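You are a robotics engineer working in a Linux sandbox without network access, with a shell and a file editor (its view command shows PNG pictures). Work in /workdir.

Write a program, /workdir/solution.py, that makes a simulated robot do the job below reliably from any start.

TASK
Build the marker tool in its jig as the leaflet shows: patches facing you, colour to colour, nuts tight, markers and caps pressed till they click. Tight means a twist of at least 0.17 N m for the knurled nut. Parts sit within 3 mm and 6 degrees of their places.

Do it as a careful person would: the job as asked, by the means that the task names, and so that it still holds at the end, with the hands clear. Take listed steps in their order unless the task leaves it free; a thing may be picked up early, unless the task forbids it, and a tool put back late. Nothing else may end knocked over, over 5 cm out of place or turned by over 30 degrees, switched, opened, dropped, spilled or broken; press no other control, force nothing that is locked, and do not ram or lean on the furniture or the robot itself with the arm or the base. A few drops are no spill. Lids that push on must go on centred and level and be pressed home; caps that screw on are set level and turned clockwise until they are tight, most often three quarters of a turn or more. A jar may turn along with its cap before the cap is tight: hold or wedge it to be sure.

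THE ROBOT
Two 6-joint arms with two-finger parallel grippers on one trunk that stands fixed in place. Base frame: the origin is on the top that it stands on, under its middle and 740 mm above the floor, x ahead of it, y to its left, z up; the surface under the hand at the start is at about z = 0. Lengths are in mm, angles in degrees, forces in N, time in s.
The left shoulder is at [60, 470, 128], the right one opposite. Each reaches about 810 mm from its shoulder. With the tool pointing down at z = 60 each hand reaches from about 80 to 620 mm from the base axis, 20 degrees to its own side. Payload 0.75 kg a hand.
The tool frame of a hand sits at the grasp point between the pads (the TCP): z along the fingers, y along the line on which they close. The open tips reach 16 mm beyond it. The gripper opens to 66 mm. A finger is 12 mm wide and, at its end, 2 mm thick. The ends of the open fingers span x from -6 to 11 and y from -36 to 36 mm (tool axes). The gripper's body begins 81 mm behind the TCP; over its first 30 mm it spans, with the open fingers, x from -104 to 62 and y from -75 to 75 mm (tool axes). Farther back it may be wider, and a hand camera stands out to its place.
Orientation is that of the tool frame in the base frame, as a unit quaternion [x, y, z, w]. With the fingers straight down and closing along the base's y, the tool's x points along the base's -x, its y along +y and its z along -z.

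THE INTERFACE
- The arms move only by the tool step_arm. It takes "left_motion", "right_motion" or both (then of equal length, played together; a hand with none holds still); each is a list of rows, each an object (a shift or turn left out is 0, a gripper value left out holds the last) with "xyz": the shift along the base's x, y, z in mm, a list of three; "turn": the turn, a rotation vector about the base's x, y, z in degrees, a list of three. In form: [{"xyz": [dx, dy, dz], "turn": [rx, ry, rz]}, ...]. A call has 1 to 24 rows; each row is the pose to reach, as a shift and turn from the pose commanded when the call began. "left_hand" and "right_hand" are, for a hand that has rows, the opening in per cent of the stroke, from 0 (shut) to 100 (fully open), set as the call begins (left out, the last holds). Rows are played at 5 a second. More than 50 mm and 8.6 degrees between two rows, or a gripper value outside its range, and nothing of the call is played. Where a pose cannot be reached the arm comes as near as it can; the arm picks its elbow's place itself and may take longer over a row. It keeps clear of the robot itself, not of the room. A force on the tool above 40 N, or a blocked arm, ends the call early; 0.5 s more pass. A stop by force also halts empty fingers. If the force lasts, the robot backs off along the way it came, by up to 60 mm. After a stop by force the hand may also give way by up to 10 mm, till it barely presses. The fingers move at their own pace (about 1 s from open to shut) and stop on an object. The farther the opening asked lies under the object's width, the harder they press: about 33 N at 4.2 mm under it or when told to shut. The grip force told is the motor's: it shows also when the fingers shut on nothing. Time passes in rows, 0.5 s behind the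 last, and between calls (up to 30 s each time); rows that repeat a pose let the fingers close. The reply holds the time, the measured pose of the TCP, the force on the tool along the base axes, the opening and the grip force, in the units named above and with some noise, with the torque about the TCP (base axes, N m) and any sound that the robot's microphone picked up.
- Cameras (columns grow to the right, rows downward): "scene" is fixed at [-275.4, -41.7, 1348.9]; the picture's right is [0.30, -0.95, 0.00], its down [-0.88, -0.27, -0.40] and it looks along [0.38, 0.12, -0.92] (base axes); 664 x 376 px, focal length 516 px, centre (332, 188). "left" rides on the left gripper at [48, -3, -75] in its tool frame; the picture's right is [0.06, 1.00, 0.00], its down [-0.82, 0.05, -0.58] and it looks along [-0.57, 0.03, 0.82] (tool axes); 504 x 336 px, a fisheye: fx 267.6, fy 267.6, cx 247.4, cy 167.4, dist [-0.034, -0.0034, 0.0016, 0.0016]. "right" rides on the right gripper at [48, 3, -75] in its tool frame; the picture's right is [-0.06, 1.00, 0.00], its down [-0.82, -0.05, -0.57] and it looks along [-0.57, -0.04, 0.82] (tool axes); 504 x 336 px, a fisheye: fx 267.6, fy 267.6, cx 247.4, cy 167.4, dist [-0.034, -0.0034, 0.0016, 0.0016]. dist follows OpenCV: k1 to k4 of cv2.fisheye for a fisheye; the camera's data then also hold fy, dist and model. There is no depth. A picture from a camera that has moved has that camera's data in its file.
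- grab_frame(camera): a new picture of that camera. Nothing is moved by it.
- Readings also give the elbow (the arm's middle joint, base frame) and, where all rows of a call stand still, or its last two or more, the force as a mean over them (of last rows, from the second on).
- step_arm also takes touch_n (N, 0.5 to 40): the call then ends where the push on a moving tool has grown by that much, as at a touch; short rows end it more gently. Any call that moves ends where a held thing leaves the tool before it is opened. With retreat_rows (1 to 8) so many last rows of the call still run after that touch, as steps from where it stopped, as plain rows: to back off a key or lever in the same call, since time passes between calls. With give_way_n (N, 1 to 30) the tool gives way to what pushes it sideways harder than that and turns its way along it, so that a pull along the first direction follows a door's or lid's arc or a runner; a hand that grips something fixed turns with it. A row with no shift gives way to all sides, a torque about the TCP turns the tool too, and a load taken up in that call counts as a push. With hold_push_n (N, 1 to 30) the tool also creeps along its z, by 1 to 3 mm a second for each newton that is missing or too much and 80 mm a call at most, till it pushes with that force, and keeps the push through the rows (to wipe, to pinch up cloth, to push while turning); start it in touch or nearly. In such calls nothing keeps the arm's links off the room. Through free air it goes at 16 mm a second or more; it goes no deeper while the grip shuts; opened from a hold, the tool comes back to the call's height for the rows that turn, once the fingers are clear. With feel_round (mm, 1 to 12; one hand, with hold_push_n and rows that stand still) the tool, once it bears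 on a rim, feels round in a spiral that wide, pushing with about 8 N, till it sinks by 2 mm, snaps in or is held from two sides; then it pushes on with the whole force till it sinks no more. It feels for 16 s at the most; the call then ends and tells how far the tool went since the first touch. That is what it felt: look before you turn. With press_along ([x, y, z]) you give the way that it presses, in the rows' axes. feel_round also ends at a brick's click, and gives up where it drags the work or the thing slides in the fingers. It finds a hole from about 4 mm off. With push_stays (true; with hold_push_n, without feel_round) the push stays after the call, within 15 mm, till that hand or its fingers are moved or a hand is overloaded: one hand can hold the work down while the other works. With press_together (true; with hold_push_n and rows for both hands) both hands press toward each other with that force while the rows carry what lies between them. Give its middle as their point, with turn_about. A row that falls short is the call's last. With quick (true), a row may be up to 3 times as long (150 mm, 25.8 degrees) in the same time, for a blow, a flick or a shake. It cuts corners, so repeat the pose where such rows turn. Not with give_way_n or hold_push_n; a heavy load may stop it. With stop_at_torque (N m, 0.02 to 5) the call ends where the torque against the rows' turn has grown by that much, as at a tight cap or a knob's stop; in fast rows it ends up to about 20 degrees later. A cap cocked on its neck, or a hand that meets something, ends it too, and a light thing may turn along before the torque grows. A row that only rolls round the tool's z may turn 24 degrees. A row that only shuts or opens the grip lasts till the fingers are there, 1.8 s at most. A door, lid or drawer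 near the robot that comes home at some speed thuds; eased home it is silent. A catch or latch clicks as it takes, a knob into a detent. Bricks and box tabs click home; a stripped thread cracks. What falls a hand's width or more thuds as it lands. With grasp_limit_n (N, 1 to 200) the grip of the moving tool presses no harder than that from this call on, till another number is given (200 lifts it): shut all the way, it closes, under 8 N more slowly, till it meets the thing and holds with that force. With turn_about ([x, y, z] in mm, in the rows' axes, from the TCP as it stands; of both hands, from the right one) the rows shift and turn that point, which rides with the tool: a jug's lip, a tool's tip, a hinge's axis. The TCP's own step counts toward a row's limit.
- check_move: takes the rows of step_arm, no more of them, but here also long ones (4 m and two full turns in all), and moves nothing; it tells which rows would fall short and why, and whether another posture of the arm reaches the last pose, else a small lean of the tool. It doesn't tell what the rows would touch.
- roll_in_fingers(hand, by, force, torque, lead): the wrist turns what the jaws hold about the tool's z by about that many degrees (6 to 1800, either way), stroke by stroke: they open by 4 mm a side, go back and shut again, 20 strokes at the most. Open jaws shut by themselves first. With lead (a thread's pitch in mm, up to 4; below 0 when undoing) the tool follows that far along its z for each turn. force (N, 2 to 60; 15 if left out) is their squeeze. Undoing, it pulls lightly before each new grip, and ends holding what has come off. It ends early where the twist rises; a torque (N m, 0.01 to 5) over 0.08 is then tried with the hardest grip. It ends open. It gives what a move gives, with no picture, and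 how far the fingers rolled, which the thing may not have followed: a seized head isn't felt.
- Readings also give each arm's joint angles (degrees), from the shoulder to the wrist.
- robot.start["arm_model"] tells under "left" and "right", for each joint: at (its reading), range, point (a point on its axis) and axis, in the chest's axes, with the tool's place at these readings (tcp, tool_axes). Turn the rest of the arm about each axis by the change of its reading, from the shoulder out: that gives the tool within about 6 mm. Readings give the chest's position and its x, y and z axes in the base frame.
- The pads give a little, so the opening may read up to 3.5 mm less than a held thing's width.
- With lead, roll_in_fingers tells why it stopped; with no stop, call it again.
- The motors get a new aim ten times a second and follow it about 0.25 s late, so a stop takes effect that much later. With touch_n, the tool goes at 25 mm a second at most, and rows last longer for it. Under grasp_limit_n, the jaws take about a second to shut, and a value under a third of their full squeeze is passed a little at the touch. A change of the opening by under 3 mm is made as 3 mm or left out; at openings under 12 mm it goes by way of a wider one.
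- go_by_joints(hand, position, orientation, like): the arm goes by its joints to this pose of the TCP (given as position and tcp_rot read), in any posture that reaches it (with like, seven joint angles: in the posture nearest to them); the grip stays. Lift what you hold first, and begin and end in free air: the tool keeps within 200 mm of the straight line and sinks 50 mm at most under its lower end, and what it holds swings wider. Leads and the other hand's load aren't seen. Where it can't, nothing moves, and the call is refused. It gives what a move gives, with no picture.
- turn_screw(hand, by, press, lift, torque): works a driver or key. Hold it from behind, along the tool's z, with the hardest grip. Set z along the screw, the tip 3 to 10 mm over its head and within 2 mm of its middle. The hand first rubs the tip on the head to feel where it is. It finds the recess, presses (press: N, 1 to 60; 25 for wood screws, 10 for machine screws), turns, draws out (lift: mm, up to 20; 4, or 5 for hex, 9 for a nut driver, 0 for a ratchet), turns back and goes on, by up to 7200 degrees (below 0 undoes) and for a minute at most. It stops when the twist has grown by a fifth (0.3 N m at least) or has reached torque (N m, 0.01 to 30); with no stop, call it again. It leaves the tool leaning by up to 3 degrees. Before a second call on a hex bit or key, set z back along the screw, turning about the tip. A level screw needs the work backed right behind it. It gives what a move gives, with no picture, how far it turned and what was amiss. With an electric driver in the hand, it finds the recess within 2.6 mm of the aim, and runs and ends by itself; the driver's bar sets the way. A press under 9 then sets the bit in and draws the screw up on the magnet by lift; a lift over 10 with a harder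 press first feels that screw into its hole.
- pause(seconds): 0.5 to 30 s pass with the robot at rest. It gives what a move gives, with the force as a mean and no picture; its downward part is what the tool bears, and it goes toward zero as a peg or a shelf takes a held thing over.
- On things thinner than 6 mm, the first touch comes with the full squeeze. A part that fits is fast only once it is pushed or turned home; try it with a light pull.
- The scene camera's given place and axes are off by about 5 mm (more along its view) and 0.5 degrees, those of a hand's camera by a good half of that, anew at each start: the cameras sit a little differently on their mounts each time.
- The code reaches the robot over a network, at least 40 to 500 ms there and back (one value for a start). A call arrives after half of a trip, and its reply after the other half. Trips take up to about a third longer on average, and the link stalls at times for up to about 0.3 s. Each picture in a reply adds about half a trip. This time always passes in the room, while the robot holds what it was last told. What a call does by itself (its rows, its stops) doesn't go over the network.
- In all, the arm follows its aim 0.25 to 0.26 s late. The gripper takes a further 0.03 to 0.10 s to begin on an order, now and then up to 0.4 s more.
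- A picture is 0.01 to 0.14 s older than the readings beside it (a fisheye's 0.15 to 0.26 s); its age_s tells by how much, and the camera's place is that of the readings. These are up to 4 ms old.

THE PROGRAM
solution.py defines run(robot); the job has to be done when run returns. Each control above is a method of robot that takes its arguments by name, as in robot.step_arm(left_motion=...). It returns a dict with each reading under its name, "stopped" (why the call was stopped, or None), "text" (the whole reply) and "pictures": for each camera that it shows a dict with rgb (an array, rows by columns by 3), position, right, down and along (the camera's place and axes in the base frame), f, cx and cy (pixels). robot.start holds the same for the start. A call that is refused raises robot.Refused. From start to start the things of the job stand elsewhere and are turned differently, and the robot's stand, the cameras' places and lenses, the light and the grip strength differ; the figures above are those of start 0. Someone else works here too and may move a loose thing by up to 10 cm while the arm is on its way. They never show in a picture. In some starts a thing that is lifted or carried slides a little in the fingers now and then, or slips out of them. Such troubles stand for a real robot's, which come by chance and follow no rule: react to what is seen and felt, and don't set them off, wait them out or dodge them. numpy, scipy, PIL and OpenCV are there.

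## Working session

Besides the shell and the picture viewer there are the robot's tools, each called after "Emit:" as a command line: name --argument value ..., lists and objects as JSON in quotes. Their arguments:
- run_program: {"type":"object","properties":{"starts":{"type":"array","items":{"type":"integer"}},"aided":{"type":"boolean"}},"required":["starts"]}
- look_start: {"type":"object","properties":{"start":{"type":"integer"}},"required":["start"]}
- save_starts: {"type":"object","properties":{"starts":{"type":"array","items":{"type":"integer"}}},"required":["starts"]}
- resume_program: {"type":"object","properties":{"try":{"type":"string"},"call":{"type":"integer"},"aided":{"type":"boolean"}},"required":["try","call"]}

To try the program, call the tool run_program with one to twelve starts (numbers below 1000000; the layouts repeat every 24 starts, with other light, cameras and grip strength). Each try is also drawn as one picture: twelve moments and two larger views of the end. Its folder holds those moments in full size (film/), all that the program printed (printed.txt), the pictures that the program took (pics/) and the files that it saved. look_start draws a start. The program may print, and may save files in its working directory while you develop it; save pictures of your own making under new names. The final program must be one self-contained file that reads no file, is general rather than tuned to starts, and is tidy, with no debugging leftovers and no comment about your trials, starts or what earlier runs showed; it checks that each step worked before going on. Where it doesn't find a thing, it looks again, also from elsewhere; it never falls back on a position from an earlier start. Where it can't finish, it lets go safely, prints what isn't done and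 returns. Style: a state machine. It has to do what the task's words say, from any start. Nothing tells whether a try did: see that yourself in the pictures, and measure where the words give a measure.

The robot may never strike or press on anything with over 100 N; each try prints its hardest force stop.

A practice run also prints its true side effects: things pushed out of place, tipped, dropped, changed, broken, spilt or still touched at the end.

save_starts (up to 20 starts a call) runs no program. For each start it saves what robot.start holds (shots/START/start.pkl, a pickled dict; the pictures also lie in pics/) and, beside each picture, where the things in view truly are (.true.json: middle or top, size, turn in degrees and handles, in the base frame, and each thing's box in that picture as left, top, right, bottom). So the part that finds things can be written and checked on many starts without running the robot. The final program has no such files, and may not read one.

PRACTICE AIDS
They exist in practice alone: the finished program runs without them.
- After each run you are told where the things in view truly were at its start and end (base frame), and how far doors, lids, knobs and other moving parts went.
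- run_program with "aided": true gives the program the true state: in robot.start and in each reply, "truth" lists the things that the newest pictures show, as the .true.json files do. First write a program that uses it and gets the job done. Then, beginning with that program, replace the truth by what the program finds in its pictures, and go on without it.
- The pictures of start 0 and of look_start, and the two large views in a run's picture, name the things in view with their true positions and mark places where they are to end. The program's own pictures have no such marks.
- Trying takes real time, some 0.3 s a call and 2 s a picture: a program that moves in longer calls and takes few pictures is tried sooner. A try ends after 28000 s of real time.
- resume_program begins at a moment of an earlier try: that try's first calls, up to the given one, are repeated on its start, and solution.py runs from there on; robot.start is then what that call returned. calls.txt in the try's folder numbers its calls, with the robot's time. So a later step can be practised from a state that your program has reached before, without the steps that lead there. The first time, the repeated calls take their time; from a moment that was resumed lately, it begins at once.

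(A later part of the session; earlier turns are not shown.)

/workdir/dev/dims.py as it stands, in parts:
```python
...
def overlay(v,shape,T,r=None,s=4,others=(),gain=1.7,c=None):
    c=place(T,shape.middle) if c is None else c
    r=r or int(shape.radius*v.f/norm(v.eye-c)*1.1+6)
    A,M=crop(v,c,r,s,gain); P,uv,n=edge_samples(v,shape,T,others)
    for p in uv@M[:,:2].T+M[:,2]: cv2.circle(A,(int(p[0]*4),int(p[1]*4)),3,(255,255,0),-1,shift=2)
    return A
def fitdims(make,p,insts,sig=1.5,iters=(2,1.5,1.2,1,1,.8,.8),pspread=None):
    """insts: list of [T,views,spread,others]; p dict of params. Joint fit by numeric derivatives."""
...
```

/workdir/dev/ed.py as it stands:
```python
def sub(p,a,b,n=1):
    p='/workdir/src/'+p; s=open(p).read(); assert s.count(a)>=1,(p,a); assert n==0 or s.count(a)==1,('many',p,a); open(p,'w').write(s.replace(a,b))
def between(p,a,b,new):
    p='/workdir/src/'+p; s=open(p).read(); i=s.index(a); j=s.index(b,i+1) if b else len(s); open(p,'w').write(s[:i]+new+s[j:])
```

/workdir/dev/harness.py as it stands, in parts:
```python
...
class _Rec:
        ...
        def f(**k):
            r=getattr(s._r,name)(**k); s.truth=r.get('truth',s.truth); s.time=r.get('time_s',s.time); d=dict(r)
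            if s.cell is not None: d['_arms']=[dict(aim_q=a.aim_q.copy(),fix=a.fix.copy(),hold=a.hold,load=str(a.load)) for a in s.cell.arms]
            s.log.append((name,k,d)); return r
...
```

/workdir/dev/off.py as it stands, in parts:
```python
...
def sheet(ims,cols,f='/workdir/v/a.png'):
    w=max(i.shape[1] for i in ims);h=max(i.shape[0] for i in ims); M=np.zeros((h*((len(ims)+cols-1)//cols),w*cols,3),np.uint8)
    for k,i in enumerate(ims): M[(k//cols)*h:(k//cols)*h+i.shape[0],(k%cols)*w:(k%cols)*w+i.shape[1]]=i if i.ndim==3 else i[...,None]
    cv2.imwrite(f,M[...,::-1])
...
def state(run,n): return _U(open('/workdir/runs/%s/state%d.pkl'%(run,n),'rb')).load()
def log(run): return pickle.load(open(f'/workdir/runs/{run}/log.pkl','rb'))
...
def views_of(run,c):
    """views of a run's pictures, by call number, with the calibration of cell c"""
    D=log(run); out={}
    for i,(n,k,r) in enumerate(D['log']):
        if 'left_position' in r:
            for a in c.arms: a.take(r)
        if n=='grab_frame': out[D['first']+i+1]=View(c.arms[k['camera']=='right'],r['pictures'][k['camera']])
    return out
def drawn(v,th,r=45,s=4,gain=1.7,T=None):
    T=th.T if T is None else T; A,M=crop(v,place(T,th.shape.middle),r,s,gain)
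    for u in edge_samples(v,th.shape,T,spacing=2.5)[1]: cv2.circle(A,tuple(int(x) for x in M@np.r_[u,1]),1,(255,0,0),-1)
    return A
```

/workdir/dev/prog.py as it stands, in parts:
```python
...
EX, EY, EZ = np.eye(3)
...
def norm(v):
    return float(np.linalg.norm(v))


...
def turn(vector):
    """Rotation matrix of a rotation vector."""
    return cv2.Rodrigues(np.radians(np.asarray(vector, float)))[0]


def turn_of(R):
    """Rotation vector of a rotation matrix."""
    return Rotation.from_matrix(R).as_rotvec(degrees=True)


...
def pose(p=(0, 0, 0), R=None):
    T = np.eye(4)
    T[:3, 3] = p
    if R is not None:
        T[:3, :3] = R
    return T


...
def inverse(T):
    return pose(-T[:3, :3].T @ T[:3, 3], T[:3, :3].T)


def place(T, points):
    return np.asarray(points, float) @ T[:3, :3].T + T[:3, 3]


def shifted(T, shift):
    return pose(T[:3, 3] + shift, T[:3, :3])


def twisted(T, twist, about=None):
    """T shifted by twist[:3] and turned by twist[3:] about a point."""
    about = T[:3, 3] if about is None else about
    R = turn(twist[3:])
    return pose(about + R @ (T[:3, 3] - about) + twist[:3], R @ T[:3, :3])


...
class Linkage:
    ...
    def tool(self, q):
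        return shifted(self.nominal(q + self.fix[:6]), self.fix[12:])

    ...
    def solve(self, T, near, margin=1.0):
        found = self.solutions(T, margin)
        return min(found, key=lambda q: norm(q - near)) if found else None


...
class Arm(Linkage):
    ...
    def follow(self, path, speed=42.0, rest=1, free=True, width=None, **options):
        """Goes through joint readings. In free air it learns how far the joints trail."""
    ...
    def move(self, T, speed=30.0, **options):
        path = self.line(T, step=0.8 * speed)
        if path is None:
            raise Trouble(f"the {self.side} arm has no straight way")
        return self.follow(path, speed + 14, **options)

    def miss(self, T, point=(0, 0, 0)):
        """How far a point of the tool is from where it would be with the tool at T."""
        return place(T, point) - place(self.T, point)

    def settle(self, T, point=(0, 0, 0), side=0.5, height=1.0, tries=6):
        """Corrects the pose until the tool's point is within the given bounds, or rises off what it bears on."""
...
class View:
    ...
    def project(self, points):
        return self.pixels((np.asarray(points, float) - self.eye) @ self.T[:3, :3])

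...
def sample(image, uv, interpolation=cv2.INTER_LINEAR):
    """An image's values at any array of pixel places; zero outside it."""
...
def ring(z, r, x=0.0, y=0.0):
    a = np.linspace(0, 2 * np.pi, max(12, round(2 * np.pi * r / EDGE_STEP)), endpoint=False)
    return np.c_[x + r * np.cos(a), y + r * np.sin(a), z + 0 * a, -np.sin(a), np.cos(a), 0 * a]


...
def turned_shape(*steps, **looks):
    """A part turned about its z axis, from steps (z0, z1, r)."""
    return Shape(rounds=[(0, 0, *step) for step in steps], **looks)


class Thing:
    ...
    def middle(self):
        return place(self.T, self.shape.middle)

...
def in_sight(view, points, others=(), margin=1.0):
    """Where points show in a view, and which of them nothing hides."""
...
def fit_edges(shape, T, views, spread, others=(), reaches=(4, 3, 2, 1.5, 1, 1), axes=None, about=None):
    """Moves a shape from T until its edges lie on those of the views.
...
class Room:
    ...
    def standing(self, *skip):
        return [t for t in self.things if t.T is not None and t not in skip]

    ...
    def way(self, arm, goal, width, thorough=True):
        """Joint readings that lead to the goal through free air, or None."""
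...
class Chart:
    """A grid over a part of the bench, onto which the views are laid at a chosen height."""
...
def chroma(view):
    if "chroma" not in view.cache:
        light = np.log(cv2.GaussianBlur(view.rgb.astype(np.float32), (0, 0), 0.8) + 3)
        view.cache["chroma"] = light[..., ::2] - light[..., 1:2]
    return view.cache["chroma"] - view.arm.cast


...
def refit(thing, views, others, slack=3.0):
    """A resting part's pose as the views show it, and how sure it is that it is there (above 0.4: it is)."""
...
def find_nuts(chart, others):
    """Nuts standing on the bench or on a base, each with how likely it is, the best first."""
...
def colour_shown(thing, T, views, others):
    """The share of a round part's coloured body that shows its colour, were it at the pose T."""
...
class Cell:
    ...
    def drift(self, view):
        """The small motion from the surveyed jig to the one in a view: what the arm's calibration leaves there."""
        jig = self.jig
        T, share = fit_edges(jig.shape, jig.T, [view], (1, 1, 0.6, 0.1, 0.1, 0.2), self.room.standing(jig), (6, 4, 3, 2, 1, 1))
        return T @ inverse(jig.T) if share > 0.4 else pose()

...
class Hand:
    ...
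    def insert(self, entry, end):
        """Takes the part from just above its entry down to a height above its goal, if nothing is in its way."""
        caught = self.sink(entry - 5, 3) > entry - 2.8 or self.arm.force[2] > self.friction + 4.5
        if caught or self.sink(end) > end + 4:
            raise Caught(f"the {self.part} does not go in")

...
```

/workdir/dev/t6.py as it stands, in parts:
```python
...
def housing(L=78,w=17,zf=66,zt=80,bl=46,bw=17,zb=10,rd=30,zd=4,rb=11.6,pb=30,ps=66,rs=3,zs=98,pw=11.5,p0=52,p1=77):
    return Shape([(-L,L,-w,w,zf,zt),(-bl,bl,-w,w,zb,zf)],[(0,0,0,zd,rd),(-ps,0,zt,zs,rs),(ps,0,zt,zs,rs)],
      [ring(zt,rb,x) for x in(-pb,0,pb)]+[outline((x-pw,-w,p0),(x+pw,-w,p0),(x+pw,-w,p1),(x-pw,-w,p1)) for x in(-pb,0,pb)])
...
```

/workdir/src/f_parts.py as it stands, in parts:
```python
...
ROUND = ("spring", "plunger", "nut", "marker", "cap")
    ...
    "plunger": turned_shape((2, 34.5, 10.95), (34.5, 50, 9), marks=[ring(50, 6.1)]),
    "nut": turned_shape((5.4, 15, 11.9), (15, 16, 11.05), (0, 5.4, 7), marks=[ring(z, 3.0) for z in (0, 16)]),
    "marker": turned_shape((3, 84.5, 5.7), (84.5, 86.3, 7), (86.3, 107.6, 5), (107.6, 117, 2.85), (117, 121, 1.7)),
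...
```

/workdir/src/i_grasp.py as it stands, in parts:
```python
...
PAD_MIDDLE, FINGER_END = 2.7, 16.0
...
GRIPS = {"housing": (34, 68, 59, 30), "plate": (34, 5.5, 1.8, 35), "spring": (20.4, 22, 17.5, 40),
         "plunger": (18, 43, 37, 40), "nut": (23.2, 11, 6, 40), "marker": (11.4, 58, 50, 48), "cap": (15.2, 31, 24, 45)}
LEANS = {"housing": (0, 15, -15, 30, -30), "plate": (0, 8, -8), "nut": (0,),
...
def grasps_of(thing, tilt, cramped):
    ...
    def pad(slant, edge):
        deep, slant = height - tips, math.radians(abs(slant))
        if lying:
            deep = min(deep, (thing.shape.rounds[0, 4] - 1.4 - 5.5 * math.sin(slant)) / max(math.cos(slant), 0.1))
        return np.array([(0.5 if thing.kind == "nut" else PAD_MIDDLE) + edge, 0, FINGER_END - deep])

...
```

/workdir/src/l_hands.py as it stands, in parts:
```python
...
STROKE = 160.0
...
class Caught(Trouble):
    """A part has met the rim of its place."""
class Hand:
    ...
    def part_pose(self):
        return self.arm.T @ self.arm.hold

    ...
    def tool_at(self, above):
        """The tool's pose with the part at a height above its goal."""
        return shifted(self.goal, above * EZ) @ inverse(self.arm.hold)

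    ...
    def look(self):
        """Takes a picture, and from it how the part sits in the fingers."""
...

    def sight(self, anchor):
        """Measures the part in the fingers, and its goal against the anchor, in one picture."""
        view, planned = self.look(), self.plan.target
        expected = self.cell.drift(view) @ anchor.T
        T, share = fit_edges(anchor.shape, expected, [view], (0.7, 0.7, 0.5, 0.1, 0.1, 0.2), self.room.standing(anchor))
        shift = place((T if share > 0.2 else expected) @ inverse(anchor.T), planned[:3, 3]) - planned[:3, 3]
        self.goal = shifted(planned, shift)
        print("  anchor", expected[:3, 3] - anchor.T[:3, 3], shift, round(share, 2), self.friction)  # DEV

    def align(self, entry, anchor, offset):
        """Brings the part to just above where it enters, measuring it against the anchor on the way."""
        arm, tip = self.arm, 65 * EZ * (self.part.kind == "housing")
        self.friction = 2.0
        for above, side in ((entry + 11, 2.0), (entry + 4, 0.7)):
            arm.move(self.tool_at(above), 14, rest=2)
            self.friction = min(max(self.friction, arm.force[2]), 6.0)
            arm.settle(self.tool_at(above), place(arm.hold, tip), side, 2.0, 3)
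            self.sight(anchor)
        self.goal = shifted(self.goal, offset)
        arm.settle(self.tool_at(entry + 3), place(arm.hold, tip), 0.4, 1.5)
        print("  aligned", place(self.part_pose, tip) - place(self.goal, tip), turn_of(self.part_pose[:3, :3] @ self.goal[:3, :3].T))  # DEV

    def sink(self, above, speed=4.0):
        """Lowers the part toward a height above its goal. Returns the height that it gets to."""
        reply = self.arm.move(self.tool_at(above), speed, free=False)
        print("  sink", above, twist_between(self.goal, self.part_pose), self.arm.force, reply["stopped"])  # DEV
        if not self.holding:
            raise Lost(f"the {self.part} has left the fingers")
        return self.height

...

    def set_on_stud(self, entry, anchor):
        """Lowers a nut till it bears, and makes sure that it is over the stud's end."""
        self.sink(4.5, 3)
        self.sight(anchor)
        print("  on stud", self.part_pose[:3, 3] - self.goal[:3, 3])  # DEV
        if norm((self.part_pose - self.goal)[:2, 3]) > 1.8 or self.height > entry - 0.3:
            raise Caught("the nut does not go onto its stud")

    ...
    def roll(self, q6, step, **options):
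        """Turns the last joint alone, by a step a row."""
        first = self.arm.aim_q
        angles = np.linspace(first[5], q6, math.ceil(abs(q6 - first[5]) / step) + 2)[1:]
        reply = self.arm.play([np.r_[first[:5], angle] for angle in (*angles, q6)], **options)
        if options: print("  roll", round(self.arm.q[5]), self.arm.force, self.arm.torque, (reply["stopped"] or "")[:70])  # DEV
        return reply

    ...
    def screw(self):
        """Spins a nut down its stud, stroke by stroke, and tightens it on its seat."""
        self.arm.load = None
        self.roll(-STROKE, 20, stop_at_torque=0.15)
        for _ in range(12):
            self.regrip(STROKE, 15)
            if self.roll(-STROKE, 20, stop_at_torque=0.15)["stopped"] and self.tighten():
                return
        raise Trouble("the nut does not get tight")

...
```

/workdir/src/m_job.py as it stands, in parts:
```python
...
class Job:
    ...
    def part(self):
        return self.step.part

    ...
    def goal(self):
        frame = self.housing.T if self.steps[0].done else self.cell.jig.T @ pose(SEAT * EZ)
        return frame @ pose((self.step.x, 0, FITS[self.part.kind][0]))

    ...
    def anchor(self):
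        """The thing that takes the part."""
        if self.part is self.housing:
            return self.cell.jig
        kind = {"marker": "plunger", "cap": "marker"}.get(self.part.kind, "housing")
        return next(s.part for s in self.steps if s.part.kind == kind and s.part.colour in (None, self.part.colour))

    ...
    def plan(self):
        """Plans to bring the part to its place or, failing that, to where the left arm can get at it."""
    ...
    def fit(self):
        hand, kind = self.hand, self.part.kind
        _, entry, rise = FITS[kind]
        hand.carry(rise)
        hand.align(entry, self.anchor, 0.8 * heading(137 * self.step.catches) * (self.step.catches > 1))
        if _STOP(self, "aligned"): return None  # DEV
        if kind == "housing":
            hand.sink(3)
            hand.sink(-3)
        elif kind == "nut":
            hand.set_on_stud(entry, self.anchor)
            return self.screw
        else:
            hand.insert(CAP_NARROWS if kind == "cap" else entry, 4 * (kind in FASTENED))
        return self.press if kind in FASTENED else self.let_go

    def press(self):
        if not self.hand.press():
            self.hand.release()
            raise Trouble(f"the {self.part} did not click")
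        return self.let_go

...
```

```bash
cd /workdir; sed -n '103,146p;166,192p;233,240p' runs/048_start108/printed.txt | cut -c1-130; cat > /tmp/a.py <<'E'
import sys; sys.path.insert(0,'/workdir/dev')
from off import *
R='048_start108'
job=state(R,490); c=job.cell; D=log(R); V=views_of(R,c); nut=job.steps[9].part
print(c.jig.T[:3,3],job.housing.T[:3,3])
ims=[]
ns=[n for n in V if n>495][:15]
for n in ns:
    v=V[n]; r=D['log'][n-1][2]; r2=D['log'][min(n,len(D['log'])-1)][2]; hold=r2['_arms'][0]['hold']
    T=v.tool@hold
    tr=[(t['centre'],t['tilt']) for t in r['truth'] if 'nut' in t['name'] and t['centre'][1]<200]
    print(n,place(inverse(c.drift(v))@T,(0,0,8)),hold[:3,3],tr,r['left_width'])
    ims.append(drawn(v,nut,42,4,T=T))
sheet(ims,5)
E
python3 /tmp/a.py
```

```text
  pick purple plunger [ 0.02  0.22 -0.7  -0.07 -0.49 -0.04] 0.86
  pick purple plunger [ 0.32 -0.15 -0.26 -0.15 -0.09 -0.06] 0.87
  grip 16.5 [-0.4  -0.51 -0.9   0.45 -0.12 -0.51]
  hold [-0.17 -0.06  0.05 -0.09  0.18  0.  ] 0.71 16.5
  hold [ 0.14 -0.03 -0.08 -0.2   0.51  0.01] 0.63 16.5
  anchor [-0.17 -0.11 -0.16] [ 0.13  0.54 -0.18] 0.76 3.88
  hold [ 0.17  0.02 -0.2  -0.3   0.52  0.01] 0.65 16.5
  anchor [-0.37 -0.22 -0.19] [-0.04  0.58 -0.04] 0.75 3.88
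  aligned [-0.17 -0.03 35.91] [ 0.06 -0.13 -0.23]
  sink 28.5 [ 0.48 -0.69 31.01 -0.02  0.11  0.12] [-1.7  2.1  9.6] None
trouble: the purple plunger does not go in
  hold [ 0.08 -0.04 -0.03 -0.19  0.46  0.01] 0.63 16.5
  anchor [-0.26 -0.06 -0.12] [ 0.07  0.47 -0.01] 0.71 4.1
  hold [ 0.11  0.04 -0.1  -0.27  0.42  0.01] 0.64 16.5
  anchor [-0.3  -0.12 -0.04] [0.02 0.42 0.09] 0.75 4.32
  aligned [-0.15  0.27 37.18] [-0.03 -0.09 -0.07]
  sink 28.5 [-0.06  0.21 27.76  0.13  0.05 -0.02] [-0.6  0.2  3.8] None
  sink 0 [ 0.04  0.23 -0.5   0.25  0.07  0.07] [-0.3 -0.8  5.4] None
  check [ 0.47  0.59 -0.47 -0.1  -0.09 -0.  ] 0.52
[277 t=477] purple plunger
orange plunger left  cost 5.3 lean 12 38 38
  pick orange plunger [ 0.04 -0.29 -0.38 -0.63 -0.02 -0.16] 0.94
  pick orange plunger [ 0.08  0.    0.11 -0.25 -0.07 -0.06] 0.93
  grip 16.5 [-0.   -0.31 -0.53  0.13 -0.06  0.23]
  hold [-0.12 -0.28 -0.24  0.15  0.09 -0.03] 0.79 16.5
  hold [ 0.41 -0.33 -0.57  0.13  0.57 -0.02] 0.7 16.5
  anchor [-0.39  0.3  -0.05] [-0.03  0.37 -0.33] 0.63 4.48
  hold [ 0.43 -0.29 -0.59  0.1   0.58 -0.02] 0.7 16.5
  anchor [-0.4   0.03 -0.27] [-0.09  0.05 -0.39] 0.61 4.48
  aligned [-0.17 -0.31 37.03] [ 0.05  0.14 -0.12]
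  sink 28.5 [ 2.48 -2.02 32.05 -0.27 -0.4  -0.42] [-0.8 -0.3 11.3] None
trouble: the orange plunger does not go in
  hold [ 0.42 -0.27 -0.66  0.03  0.52 -0.  ] 0.71 16.5
  anchor [-0.43  0.06 -0.09] [-0.12  0.06 -0.27] 0.59 4.44
  hold [ 0.42 -0.27 -0.58  0.08  0.57 -0.01] 0.72 16.5
  anchor [-0.41  0.19 -0.02] [-0.18  0.2  -0.14] 0.61 4.51
  aligned [-0.21 -0.17 37.06] [-0.27 -0.02  0.06]
  sink 28.5 [-0.28  0.46 28.92 -0.03 -0.   -0.38] [-0.7 -0.7  4.6] None
  sink 0 [-0.05  0.29  0.05  0.18 -0.19 -0.  ] [ 1.1 -0.7  4.2] None
  check [-0.05  0.34 -1.44 -0.11 -0.09 -0.  ] 0.66
[313 t=525] orange plunger
plate left  cost 4.6 lean 0 54 54
  pick plate [ 0.42  0.01 -0.5  -0.74 -0.42 -0.01] 0.9
  pick plate [-0.39  0.14  0.    0.66  2.5   0.  ] 0.95
nut left  cost 4.2 lean 0 43.2 43.2
  pick nut [-1.    1.24 -0.02 -0.04 -0.01 -0.  ] 0.7
  pick nut [ 0.01 -0.19 -0.08 -0.21  0.14 -0.  ] 0.64
  grip 21.3 [-0.51  0.75 -1.04  0.27 -0.11 -0.02]
  hold [-2.49 -0.39  1.23  0.05 -0.22  0.  ] 0.64 21.3
  hold [-1.35 -0.36 -0.38 -0.11  0.57  0.  ] 0.52 21.3
  anchor [-0.34  0.42  0.1 ] [-0.72  0.52 -0.04] 0.37 3.66
  hold [-1.4  -0.32 -0.63 -0.1   0.21  0.  ] 0.57 21.3
  anchor [-0.36  0.31  0.29] [-0.84  0.45  0.17] 0.4 3.72
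  aligned [ 0.16  0.31 11.02] [-0.19 -0.09 -0.18]
  sink 4.5 [ 0.81 -1.52  9.3  -0.58 -0.34 -0.24] [-0.9  0.9 17.7] None
  hold [-0.93 -0.4  -0.02  0.03  4.65 -0.  ] 0.64 21.3
  anchor [-0.37  0.15  0.23] [-0.82  0.41  0.1 ] 0.35 3.72
  on stud [ 0.72 -1.02  8.74]
trouble: the nut does not go onto its stud
  hold [-0.18 -0.4   0.74  0.22  7.87 -0.03] 0.63 21.3
  anchor [-0.39  0.41  0.17] [-0.96  0.55 -0.  ] 0.4 3.86
  hold [-0.32 -0.35  0.81  0.18  7.38 -0.02] 0.66 21.3
  anchor [-0.28  0.08  0.3 ] [-0.61  0.19  0.14] 0.33 3.86
  aligned [ 0.15 -0.07 11.44] [-0.56  0.19 -0.26]
  sink 4.5 [-0.02  0.83  6.73 -0.04  0.04 -0.05] [-0.6  6.3 15.1] None
  hold [-0.08 -0.31  0.61  0.14  7.63 -0.01] 0.63 21.3
  anchor [-0.22  0.2   0.14] [-0.74  0.15 -0.03] 0.4 3.86
  on stud [0.14 1.13 7.08]
  roll -160 [ 1.8 -1.5  9.9] [0.41 0.08 0.02] 
  nut [ 0.83  0.41  6.37  0.23 -0.71 -0.05] 0.62 [ 0.18  1.8  20.33]
  roll -160 [ 1.5 -1.7 -0.3] [0.36 0.02 0.01] 
nut left  cost 4.2 lean 0 43.2 43.2
  pick nut [-1.92  0.65 -0.07 -0.06  0.05  0.  ] 0.7
  pick nut [-0.02 -0.09 -0.19 -0.24  0.2  -0.02] 0.66
  grip 22.4 [-0.64 -1.78 -0.47  0.04 -0.1  -0.09]
  hold [-1.21 -0.33 -1.62 -0.07 -0.67 -0.  ] 0.38 21.3
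  hold [-1.37 -0.4  -1.46  0.02 -0.32 -0.  ] 0.51 21.3
  anchor [-0.54  0.24  0.01] [-0.56  0.23 -0.  ] 0.0 3.67
  hold [-1.36 -0.43 -1.49  0.41 -0.2  -0.  ] 0.52 21.3
[222.27 164.86   0.  ] [222.47 164.58  10.  ]Traceback (most recent call last):
  File "/tmp/a.py", line 12, in <module>
    print(n,place(inverse(c.drift(v))@T,(0,0,8)),hold[:3,3],tr,r['left_width'])
                                                               ~^^^^^^^^^^^^^^
KeyError: 'left_width'
```

View /workdir/v/a.png

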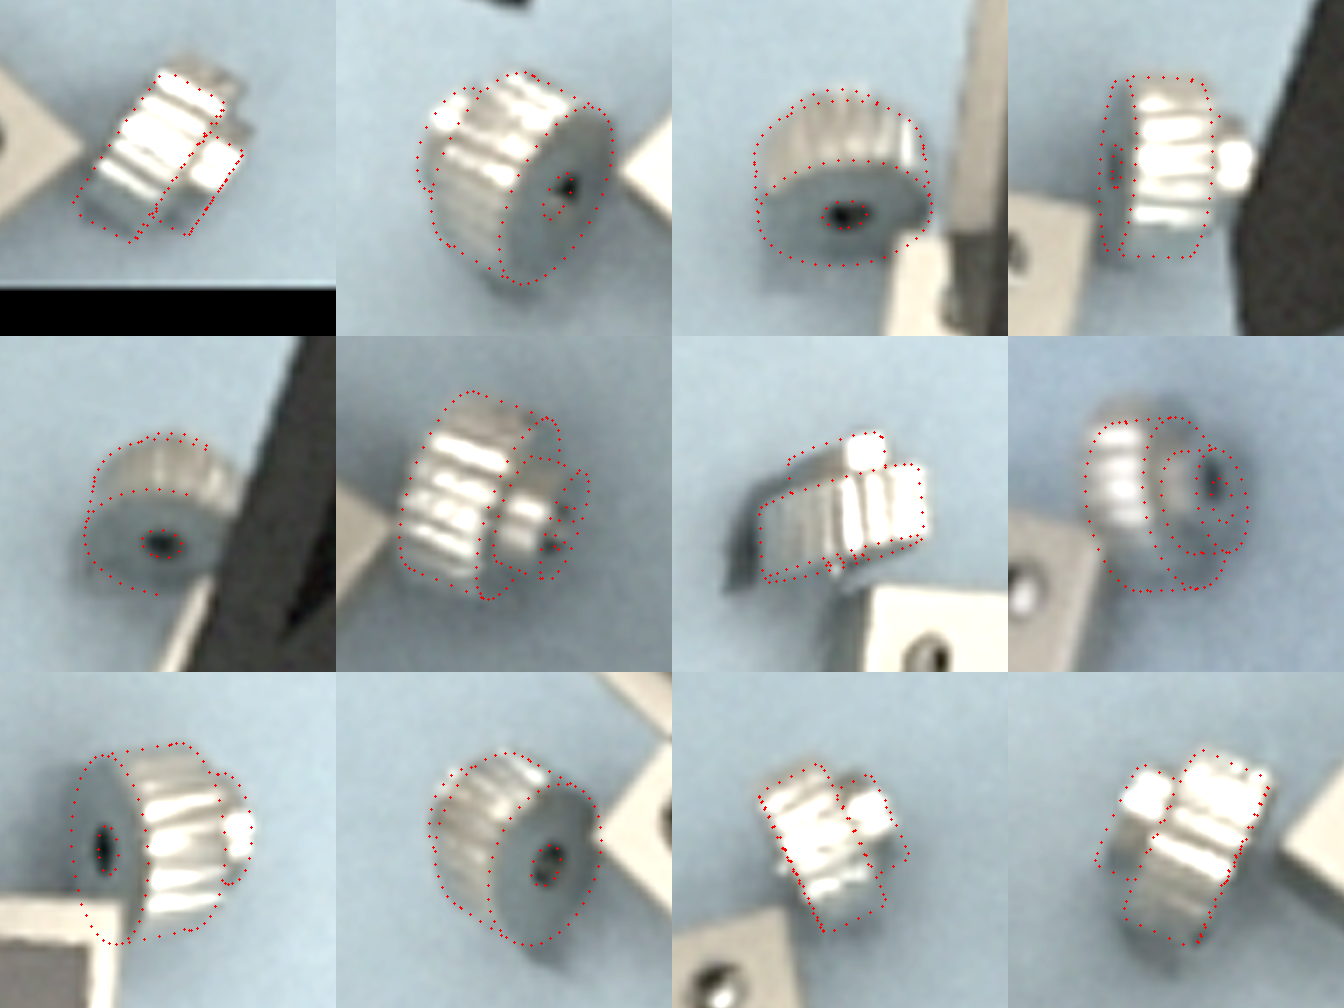

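```bash
cd /workdir; sed -i "s/r\['left_width'\]/v.width/" /tmp/a.py; python3 /tmp/a.py
```

```text
[222.27 164.86   0.  ] [222.47 164.58  10.  ]
503 [141.3  -19.58  51.83] [-1.34 -0.33 19.91] [([140.0, -21.0, 49.0], 0)] 21.3
506 [222.77  98.01 127.96] [-1.51 -0.41 20.07] [([221.0, 96.0, 125.0], 1)] 21.3
508 [222.73  98.29 120.72] [-1.5  -0.44 20.05] [([220.0, 96.0, 117.0], 1)] 21.3
513 [223.39  96.77 117.98] [-1.46 -0.44 20.46] [([221.0, 95.0, 116.0], 4)] 21.3
518 [224.24  97.33 125.42] [-3.25 -0.28 22.64] [([222.0, 97.0, 125.0], 3)] 21.3
520 [222.87 100.13 121.73] [-1.55 -0.41 20.6 ] [([221.0, 98.0, 119.0], 3)] 21.3
528 [222.89 100.12 115.79] [-0.94 -0.37 20.85] [([221.0, 98.0, 114.0], 0)] 21.3
533 [222.42  96.67 126.  ] [-1.87 -0.48 21.64] [([220.0, 96.0, 125.0], 2)] 21.3
538 [223.05 100.78 120.88] [-1.17 -0.45 20.83] [([221.0, 99.0, 119.0], 2)] 21.3
541 [224.05  95.64 117.79] [-0.99 -0.37 20.7 ] [([222.0, 94.0, 116.0], 0)] 21.3
546 [223.72  97.8  125.54] [-1.59 -0.29 21.83] [([221.0, 97.0, 125.0], 1)] 21.3
551 [223.07  98.41 120.78] [-0.89 -0.42 20.57] [([221.0, 97.0, 119.0], 2)] 21.3
557 [222.89 100.02 115.79] [-0.84 -0.41 20.63] [([221.0, 98.0, 114.0], 0)] 21.3
562 [222.81  97.69 128.66] [-0.99 -0.44 20.22] [([221.0, 96.0, 126.0], 5)] 21.3
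567 [222.2   99.27 130.2 ] [-0.59 -0.34 20.  ] [([220.0, 98.0, 130.0], 6)] 21.3
```

View /workdir/v/a.png

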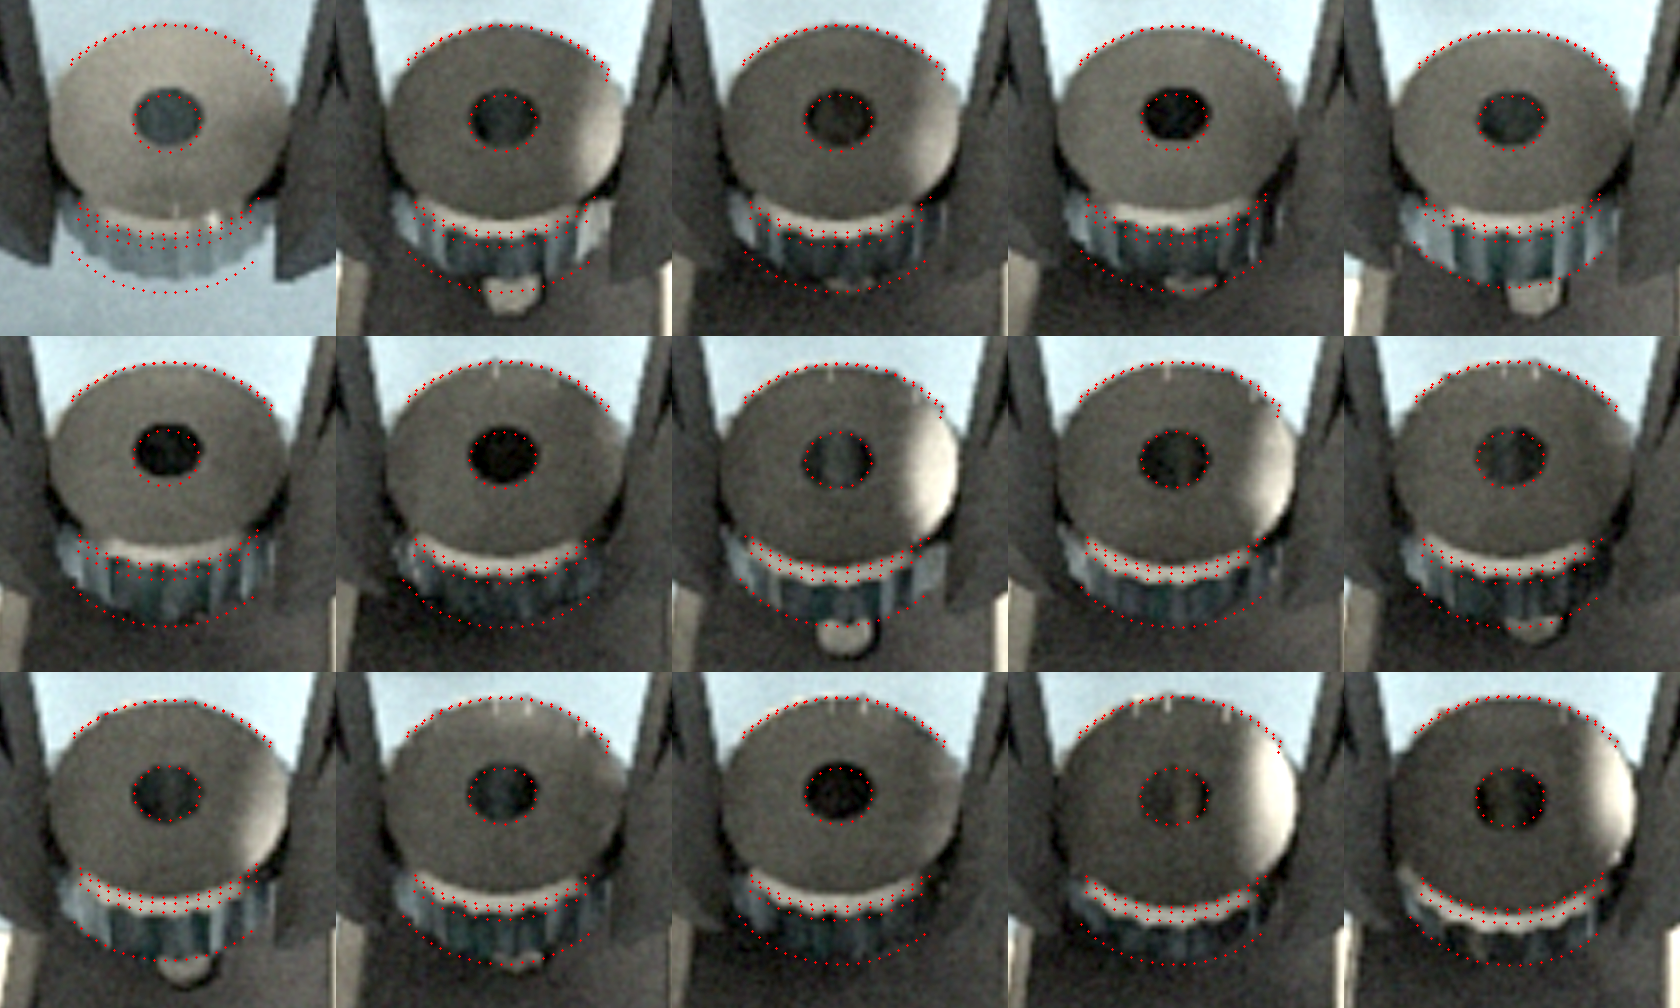

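```bash
cd /workdir; cat > /tmp/a.py <<'E'
import sys; sys.path.insert(0,'/workdir/dev')
from dims import *
insts=[]
for R,sts in (('048_start108',((357,8),(490,9))),('046_start84',((294,8),(395,9))),('047_start84',((440,9),))):
  for st,k in sts:
    job=state(R,st); c=job.cell; V=views_of(R,c); nut=job.steps[k].part
    vs=[V[n] for n in sorted(V) if n>st][:2]; T=pose(nut.T[:3,3]*(1,1,0)); nut.T=T
    T,s=refit(nut,vs,[]); insts.append([pose(T[:3,3]*(1,1,0)),vs,(2,2,.3,.1,.1,.1),[]])
    print(R,st,T[:3,3],s,[round(norm(v.eye-T[:3,3])) for v in vs])
def make(rt,rk,za,zb,rh): return turned_shape((zb,za,rk),(za,16,rt),(0,zb,7),marks=[ring(z,rh) for z in (0,16)])
p=fitdims(make,dict(rt=10.9,rk=11.7,za=14.5,zb=6.5,rh=3),insts)
sh=make(**p)
ims=[overlay(v,sh,I[0],40,4) for I in insts for v in I[1]]
R='048_start108'; job=state(R,490); c=job.cell; D=log(R); V=views_of(R,c)
for n in [n for n in V if n>495][:15]:
    v=V[n]; hold=D['log'][n][2]['_arms'][0]['hold']; T=v.tool@hold
    T,s=fit_edges(sh,T,[v],(3,1,3,1,3,1),(),(5,3,2,1.5,1,1),v.tool[:3,:3])
    print(n,place(inverse(c.drift(v))@T,(0,0,8)),(inverse(v.tool)@T)[:3,3],round(s,2),[(t['centre'],t['tilt']) for t in D['log'][n-1][2]['truth'] if 'nut' in t['name'] and t['centre'][1]<200])
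    if len(ims)<15: ims.append(overlay(v,sh,T,40,4))
sheet(ims,5)
E
python3 /tmp/a.py
```

```text
048_start108 357 [139.65 -19.99   0.07] 0.6588612299946638 [150, 129]
048_start108 490 [138.83 -20.35   0.09] 0.6712051377170839 [150, 130]
046_start84 294 [140.38 -20.62  -0.05] 0.7455069854502984 [154, 133]
046_start84 395 [139.59 -21.81  -0.17] 0.754070892372269 [150, 129]
047_start84 440 [142.42 -17.56  -0.03] 0.7553151332389775 [151, 131]Traceback (most recent call last):
  File "/tmp/a.py", line 11, in <module>
    p=fitdims(make,dict(rt=10.9,rk=11.7,za=14.5,zb=6.5,rh=3),insts)
  File "/workdir/dev/dims.py", line 19, in fitdims
    off,cl=nearest_edges(v,uv,n,reach,sh.clear)
           ~~~~~~~~~~~~~^^^^^^^^^^^^^^^^^^^^^^^
TypeError: nearest_edges() takes 4 positional arguments but 5 were given
```

View /workdir/v/a.png

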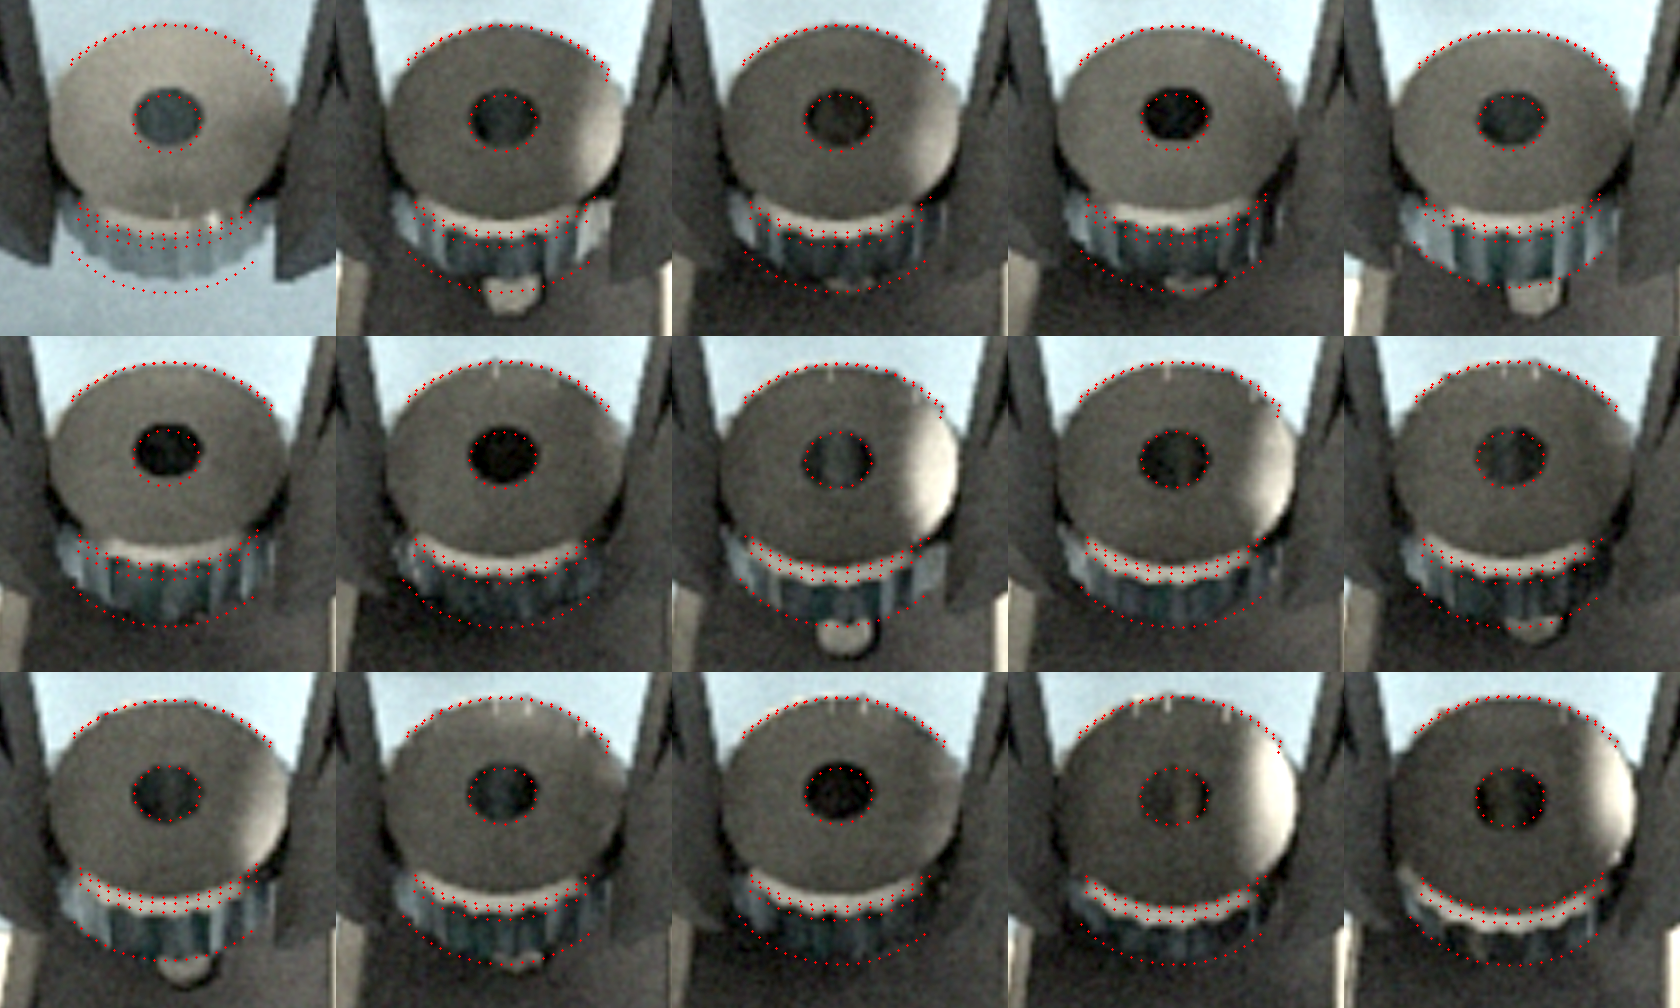

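```bash
cd /workdir; sed -i 's/,reach,sh.clear)/,reach)/' dev/dims.py; sed -i 's/^def make(rt.*/def make(rt,rk,za,zb,rh): return turned_shape((zb,za,rk),(za,16,rt),(0,zb,7),marks=[ring(16,rh),ring(0,rh),ring(16,rt),ring(za,rk),ring(zb,rk),ring(0,7)],smooth=True)/' /tmp/a.py; python3 /tmp/a.py
```

```text
048_start108 357 [139.65 -19.99   0.07] 0.6588612299946638 [150, 129]
048_start108 490 [138.83 -20.35   0.09] 0.6712051377170839 [150, 130]
046_start84 294 [140.38 -20.62  -0.05] 0.7455069854502984 [154, 133]
046_start84 395 [139.59 -21.81  -0.17] 0.754070892372269 [150, 129]
047_start84 440 [142.42 -17.56  -0.03] 0.7553151332389775 [151, 131]
rt=11.01(0.05) rk=11.82(0.04) za=14.05(0.19) zb=5.61(0.55) rh=3.18(0.06)
  pose [139.83 -20.07   0.05] yaw 0.00 axis [-0.   0.  57.3]
  pose [139.02 -20.43   0.06] yaw 0.00 axis [ 0.   0.  57.3]
  pose [140.47 -20.72  -0.01] yaw 0.00 axis [-0.  -0.  57.3]
  pose [139.66 -21.9   -0.05] yaw -0.00 axis [ 0.  -0.  57.3]
  pose [142.55 -17.71  -0.  ] yaw 0.00 axis [ 0.  -0.  57.3]
503 [142.73 -20.98  49.87] [-3.11 -0.3  21.88] 0.74 [([140.0, -21.0, 49.0], 0)]
506 [222.87  96.25 126.06] [-3.01 -0.34 21.95] 0.72 [([221.0, 96.0, 125.0], 1)]
508 [222.77  96.51 118.77] [-3.05 -0.41 21.98] 0.67 [([220.0, 96.0, 117.0], 1)]
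513 [223.4   95.49 116.72] [-2.18 -0.47 21.71] 0.49 [([221.0, 95.0, 116.0], 4)]
518 [224.15  97.69 126.04] [-2.18 -0.4  21.98] 0.72 [([222.0, 97.0, 125.0], 3)]
520 [222.85  99.06 120.72] [-1.99 -0.48 21.6 ] 0.53 [([221.0, 98.0, 119.0], 3)]
528 [222.96  98.6  114.2 ] [-2.17 -0.36 22.45] 0.69 [([221.0, 98.0, 114.0], 0)]
533 [222.41  96.68 126.28] [-1.9  -0.55 21.36] 0.67 [([220.0, 96.0, 125.0], 2)]
538 [223.08 100.01 120.16] [-2.05 -0.46 21.54] 0.69 [([221.0, 99.0, 119.0], 2)]
541 [224.13  94.57 116.79] [-1.73 -0.32 21.72] 0.7 [([222.0, 94.0, 116.0], 0)]
546 [223.64  97.97 125.92] [-1.4  -0.4  21.45] 0.7 [([221.0, 97.0, 125.0], 1)]
551 [223.15  97.34 119.86] [-1.58 -0.39 21.52] 0.67 [([221.0, 97.0, 119.0], 2)]
557 [222.93  98.63 114.39] [-2.01 -0.44 22.03] 0.69 [([221.0, 98.0, 114.0], 0)]
562 [222.8   96.69 128.09] [-2.48 -0.47 20.77] 0.65 [([221.0, 96.0, 126.0], 5)]
567 [222.14  99.46 131.15] [-0.83 -0.41 19.03] 0.68 [([220.0, 98.0, 130.0], 6)]
```

```bash
cd /workdir; cat > /tmp/e.py <<'E'
import sys; sys.path.insert(0,'/workdir/dev')
from ed import *
between('f_parts.py','    "nut": turned','    "marker"','''    "nut": turned_shape((5.8, 14.05, 11.8), (14.05, 16, 11), (0, 5.8, 7), smooth=True, marks=[
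        ring(*circle) for circle in ((0, 3.15), (0, 7), (5.8, 11.8), (14.05, 11.8), (16, 11), (16, 3.15))]),
''')
sub('i_grasp.py','(0.5 if thing.kind == "nut" else PAD_MIDDLE) + edge','PAD_MIDDLE + edge')
between('l_hands.py','    def set_on_stud','    def press','''    def start_thread(self, inward):
        """Sets a nut on its stud and gives it a first turn. A nudge then tells whether the stud holds it."""
        arm = self.arm
        self.sink(4.5, 3)
        turns = np.arange(0, min(arm.q[5] + STROKE, 150), 7.0)
        path = [arm.solve(twisted(self.tool_at(4.5), np.r_[0, 0, 0, 0, 0, -a], self.goal[:3, 3]), arm.q) for a in turns]
        arm.follow([q for q in path if q is not None], free=False)
        before, height = arm.T, self.height
        arm.move(shifted(before, 4.5 * inward + 0.5 * EZ), 3, rest=2, free=False)
        give = -arm.miss(before) @ inward
        print("  nudge", round(give, 2), round(height, 2), self.part_pose[:3, 3] - self.goal[:3, 3], arm.force)  # DEV
        if give > 2.7:
            raise Caught("the nut does not go onto its stud")
        arm.move(before, 3, free=False)

''')
between('l_hands.py','    def sight','    def sink','''    def align(self, entry, anchor, offset):
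        """Brings the part to just above where it enters, measuring it against the anchor on the way."""
        arm, planned = self.arm, self.plan.target
        tip = 65 * EZ * (self.part.kind == "housing")
        self.friction = 2.0
        for above, side in ((entry + 11, 2.0), (entry + 4, 0.7)):
            arm.move(self.tool_at(above), 14, rest=2)
            self.friction = min(max(self.friction, arm.force[2]), 6.0)
            arm.settle(self.tool_at(above), place(arm.hold, tip), side, 2.0, 3)
            view = self.look()
            expected = self.cell.drift(view) @ anchor.T
            T, share = fit_edges(anchor.shape, expected, [view], (0.7, 0.7, 0.5, 0.1, 0.1, 0.2), self.room.standing(anchor))
            shift = place((T if share > 0.2 else expected) @ inverse(anchor.T), planned[:3, 3]) - planned[:3, 3]
            self.goal = shifted(planned, shift + offset)
            print("  anchor", expected[:3, 3] - anchor.T[:3, 3], shift, round(share, 2), self.friction)  # DEV
        arm.settle(self.tool_at(entry + 3), place(arm.hold, tip), 0.4, 1.5)
        print("  aligned", place(self.part_pose, tip) - place(self.goal, tip), turn_of(self.part_pose[:3, :3] @ self.goal[:3, :3].T))  # DEV

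''')
sub('l_hands.py','''        self.roll(-STROKE, 20, stop_at_torque=0.15)
        for _ in range(12):''','''        for _ in range(12):''')
sub('m_job.py','hand.set_on_stud(entry, self.anchor)','hand.start_thread(-np.sign(self.step.x) * self.housing.T[:3, 0])')
E
python3 /tmp/e.py; sed -n '84,90p' runs/048_start108/printed.txt | cut -c1-150; cat > /tmp/a.py <<'E'
import sys; sys.path.insert(0,'/workdir/dev')
from off import *
R='048_start108'
job=state(R,45); c=job.cell
for s in job.steps: print(s.part,s.part.middle,s.part.axis)
V=views_of(R,c); p=job.steps[4].part
for v in c.views:
    if in_sight(v,p.middle[None])[1][0]: print(round(norm(v.eye-p.middle)),end=' ')
for n in (214,215):
    if n in V: print(n,refit(p,[V[n]],c.room.standing(p)))
for run,n in (('040_start60',45),('041_start64',45),('045_start84',45),(R,45)):
    job=state(run,n); c=job.cell; nuts=[s.part for s in job.steps if s.part.kind=='nut']; was=[p.T for p in nuts]
    for s in job.steps:
        if s.part.kind in ROUND and s.part.kind!='marker': s.part.T=None
    print([(f.middle.round(1).tolist(),float(round(s,2))) for f,s in find_nuts(Chart(c.views),c.room.standing())[:3]])
E
python3 /tmp/a.py
```

```text
trouble: the teal plunger is not where it was
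[215 t=387] teal plunger
  found teal plunger [388.85 552.84  26.02]
[221 t=396] teal plunger
teal plunger left  cost 7.1 lean 12 38 38
  pick teal plunger [ 0.24  0.13  0.21 -0.1  -0.33 -0.17] 0.4
  pick teal plunger [-0.07  0.09 -0.09 -0.23  0.12 -0.1 ] 0.72
housing [336.34 107.81  49.77] [ 0. -0.  1.]
spring [230. 205.  25.] [0. 0. 1.]
spring [315. 227.  15.] [0. 0. 1.]
spring [182. 500.  15.] [0. 0. 1.]
teal plunger [388.69 552.74  26.8 ] [-0.01 -0.01  1.  ]
purple plunger [376.08 275.82  26.45] [-0. -0.  1.]
orange plunger [418.88   8.57  25.31] [-0.01 -0.01  1.  ]
plate [252.45 371.5   21.51] [-0.03 -0.    1.  ]
nut [ 433.15 -105.67    6.96] [-0.  0.  1.]
nut [ 493.08 -151.4     6.52] [-0. -0.  1.]
teal marker [323.9  -64.72  69.67] [-0. -0.  1.]
purple marker [ 329.68 -168.56   69.27] [-0. -0.  1.]
orange marker [ 326.79 -116.64   69.47] [-0. -0.  1.]
teal cap [ 120.62 -128.72    7.57] [ 0.98 -0.19  0.01]
purple cap [419.41  80.39   8.6 ] [0.87 0.49 0.01]
orange cap [ 301.16 -174.7    16.24] [-0.05  1.    0.04]
465 294 316 344 324 323 214 (array([[  1.  ,   0.  ,  -0.02, 389.17],
       [ -0.  ,   1.  ,  -0.01, 553.3 ],
       [  0.02,   0.01,   1.  ,   1.11],
       [  0.  ,   0.  ,   0.  ,   1.  ]]), np.float64(0.28877550118962747))
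[([433.5, -105.6, 5.4], 0.94), ([493.2, -151.3, 6.2], 0.94), ([375.5, 276.2, 7.6], 0.0)]
[([343.5, 79.5, 8.6], 0.95), ([243.8, 79.3, 8.5], 0.94), ([506.2, 571.1, 14.0], 0.0)]
[([432.1, -104.9, 7.3], 0.94), ([491.8, -150.6, 7.2], 0.94), ([418.5, 10.3, 7.2], 0.0)]
[([433.2, -105.7, 7.0], 0.94), ([493.1, -151.4, 7.0], 0.94), ([375.6, 275.7, 7.3], 0.0)]
```

```bash
cd /workdir; cat > /tmp/a.py <<'E'
import sys; sys.path.insert(0,'/workdir/dev')
from off import *
R='048_start108'
job=state(R,212); c=job.cell
V=views_of(R,c); p=job.steps[4].part; ims=[]
for n in [n for n in V if 212<n<228]:
    v=V[n]; O=c.room.standing(p); T,s=fit_edges(p.shape,p.T,[v],(3,3,.7,.5,.5,3),O,(6,4,3,2,1.5,1,1))
    uv=v.project(place(T,np.linspace(6,30,5)[:,None]*EZ))
    print(n,s,colour_shown(p,T,[v],O),sample(chroma(v),uv).round(2).tolist(),sample(v.rgb,uv).tolist()); ims.append(drawn(v,p,60,3,T=T))
sheet(ims[:4],4)
E
python3 /tmp/a.py
```

```text
214 0.5646699461942684 0.1924679391126083 [[-1.1100000143051147, 0.10000000149011612], [-0.4300000071525574, 0.14000000059604645], [-0.10999999940395355, 0.20999999344348907], [-0.17000000178813934, 0.15000000596046448], [-0.18000000715255737, 0.10000000149011612]] [[0, 5, 5], [0, 0, 0], [0, 0, 1], [1, 1, 1], [1, 1, 1]]
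217 0.640774677035486 0.9700438314971036 [[-1.440000057220459, 0.07999999821186066], [-1.4199999570846558, 0.10000000149011612], [-1.4199999570846558, 0.10999999940395355], [-1.5800000429153442, 0.10000000149011612], [-1.4500000476837158, 0.11999999731779099]] [[9, 54, 50], [14, 60, 58], [13, 59, 58], [10, 63, 62], [12, 60, 60]]
219 0.6669447764727108 0.9697073697603285 [[-1.2899999618530273, 0.11999999731779099], [-1.340000033378601, 0.10999999940395355], [-1.4299999475479126, 0.10999999940395355], [-1.5, 0.10999999940395355], [-1.3899999856948853, 0.10000000149011612]] [[18, 64, 64], [16, 67, 66], [15, 70, 69], [14, 69, 68], [19, 78, 76]]
221 0.6334472193727767 0.9700070838223065 [[-1.3700000047683716, 0.10000000149011612], [-1.2799999713897705, 0.10999999940395355], [-1.2899999618530273, 0.10000000149011612], [-1.340000033378601, 0.10000000149011612], [-1.3200000524520874, 0.09000000357627869]] [[12, 56, 54], [16, 59, 58], [15, 62, 61], [16, 67, 66], [16, 66, 63]]
223 0.5312503620889847 0.26618347672841414 [[-0.5299999713897705, 0.25], [-0.3100000023841858, 0.3100000023841858], [-0.4300000071525574, 0.30000001192092896], [-0.5400000214576721, 0.1899999976158142], [-0.5400000214576721, 0.12999999523162842]] [[1, 2, 3], [2, 2, 4], [1, 4, 5], [0, 3, 3], [2, 5, 5]]
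225 0.6014004304292996 0.4941739687417048 [[-1.0099999904632568, 0.07999999821186066], [-1.1100000143051147, 0.07999999821186066], [-1.1299999952316284, 0.10000000149011612], [-0.3400000035762787, 0.14000000059604645], [-0.10999999940395355, 0.09000000357627869]] [[25, 66, 63], [11, 43, 41], [2, 13, 13], [0, 0, 1], [0, 0, 0]]
```

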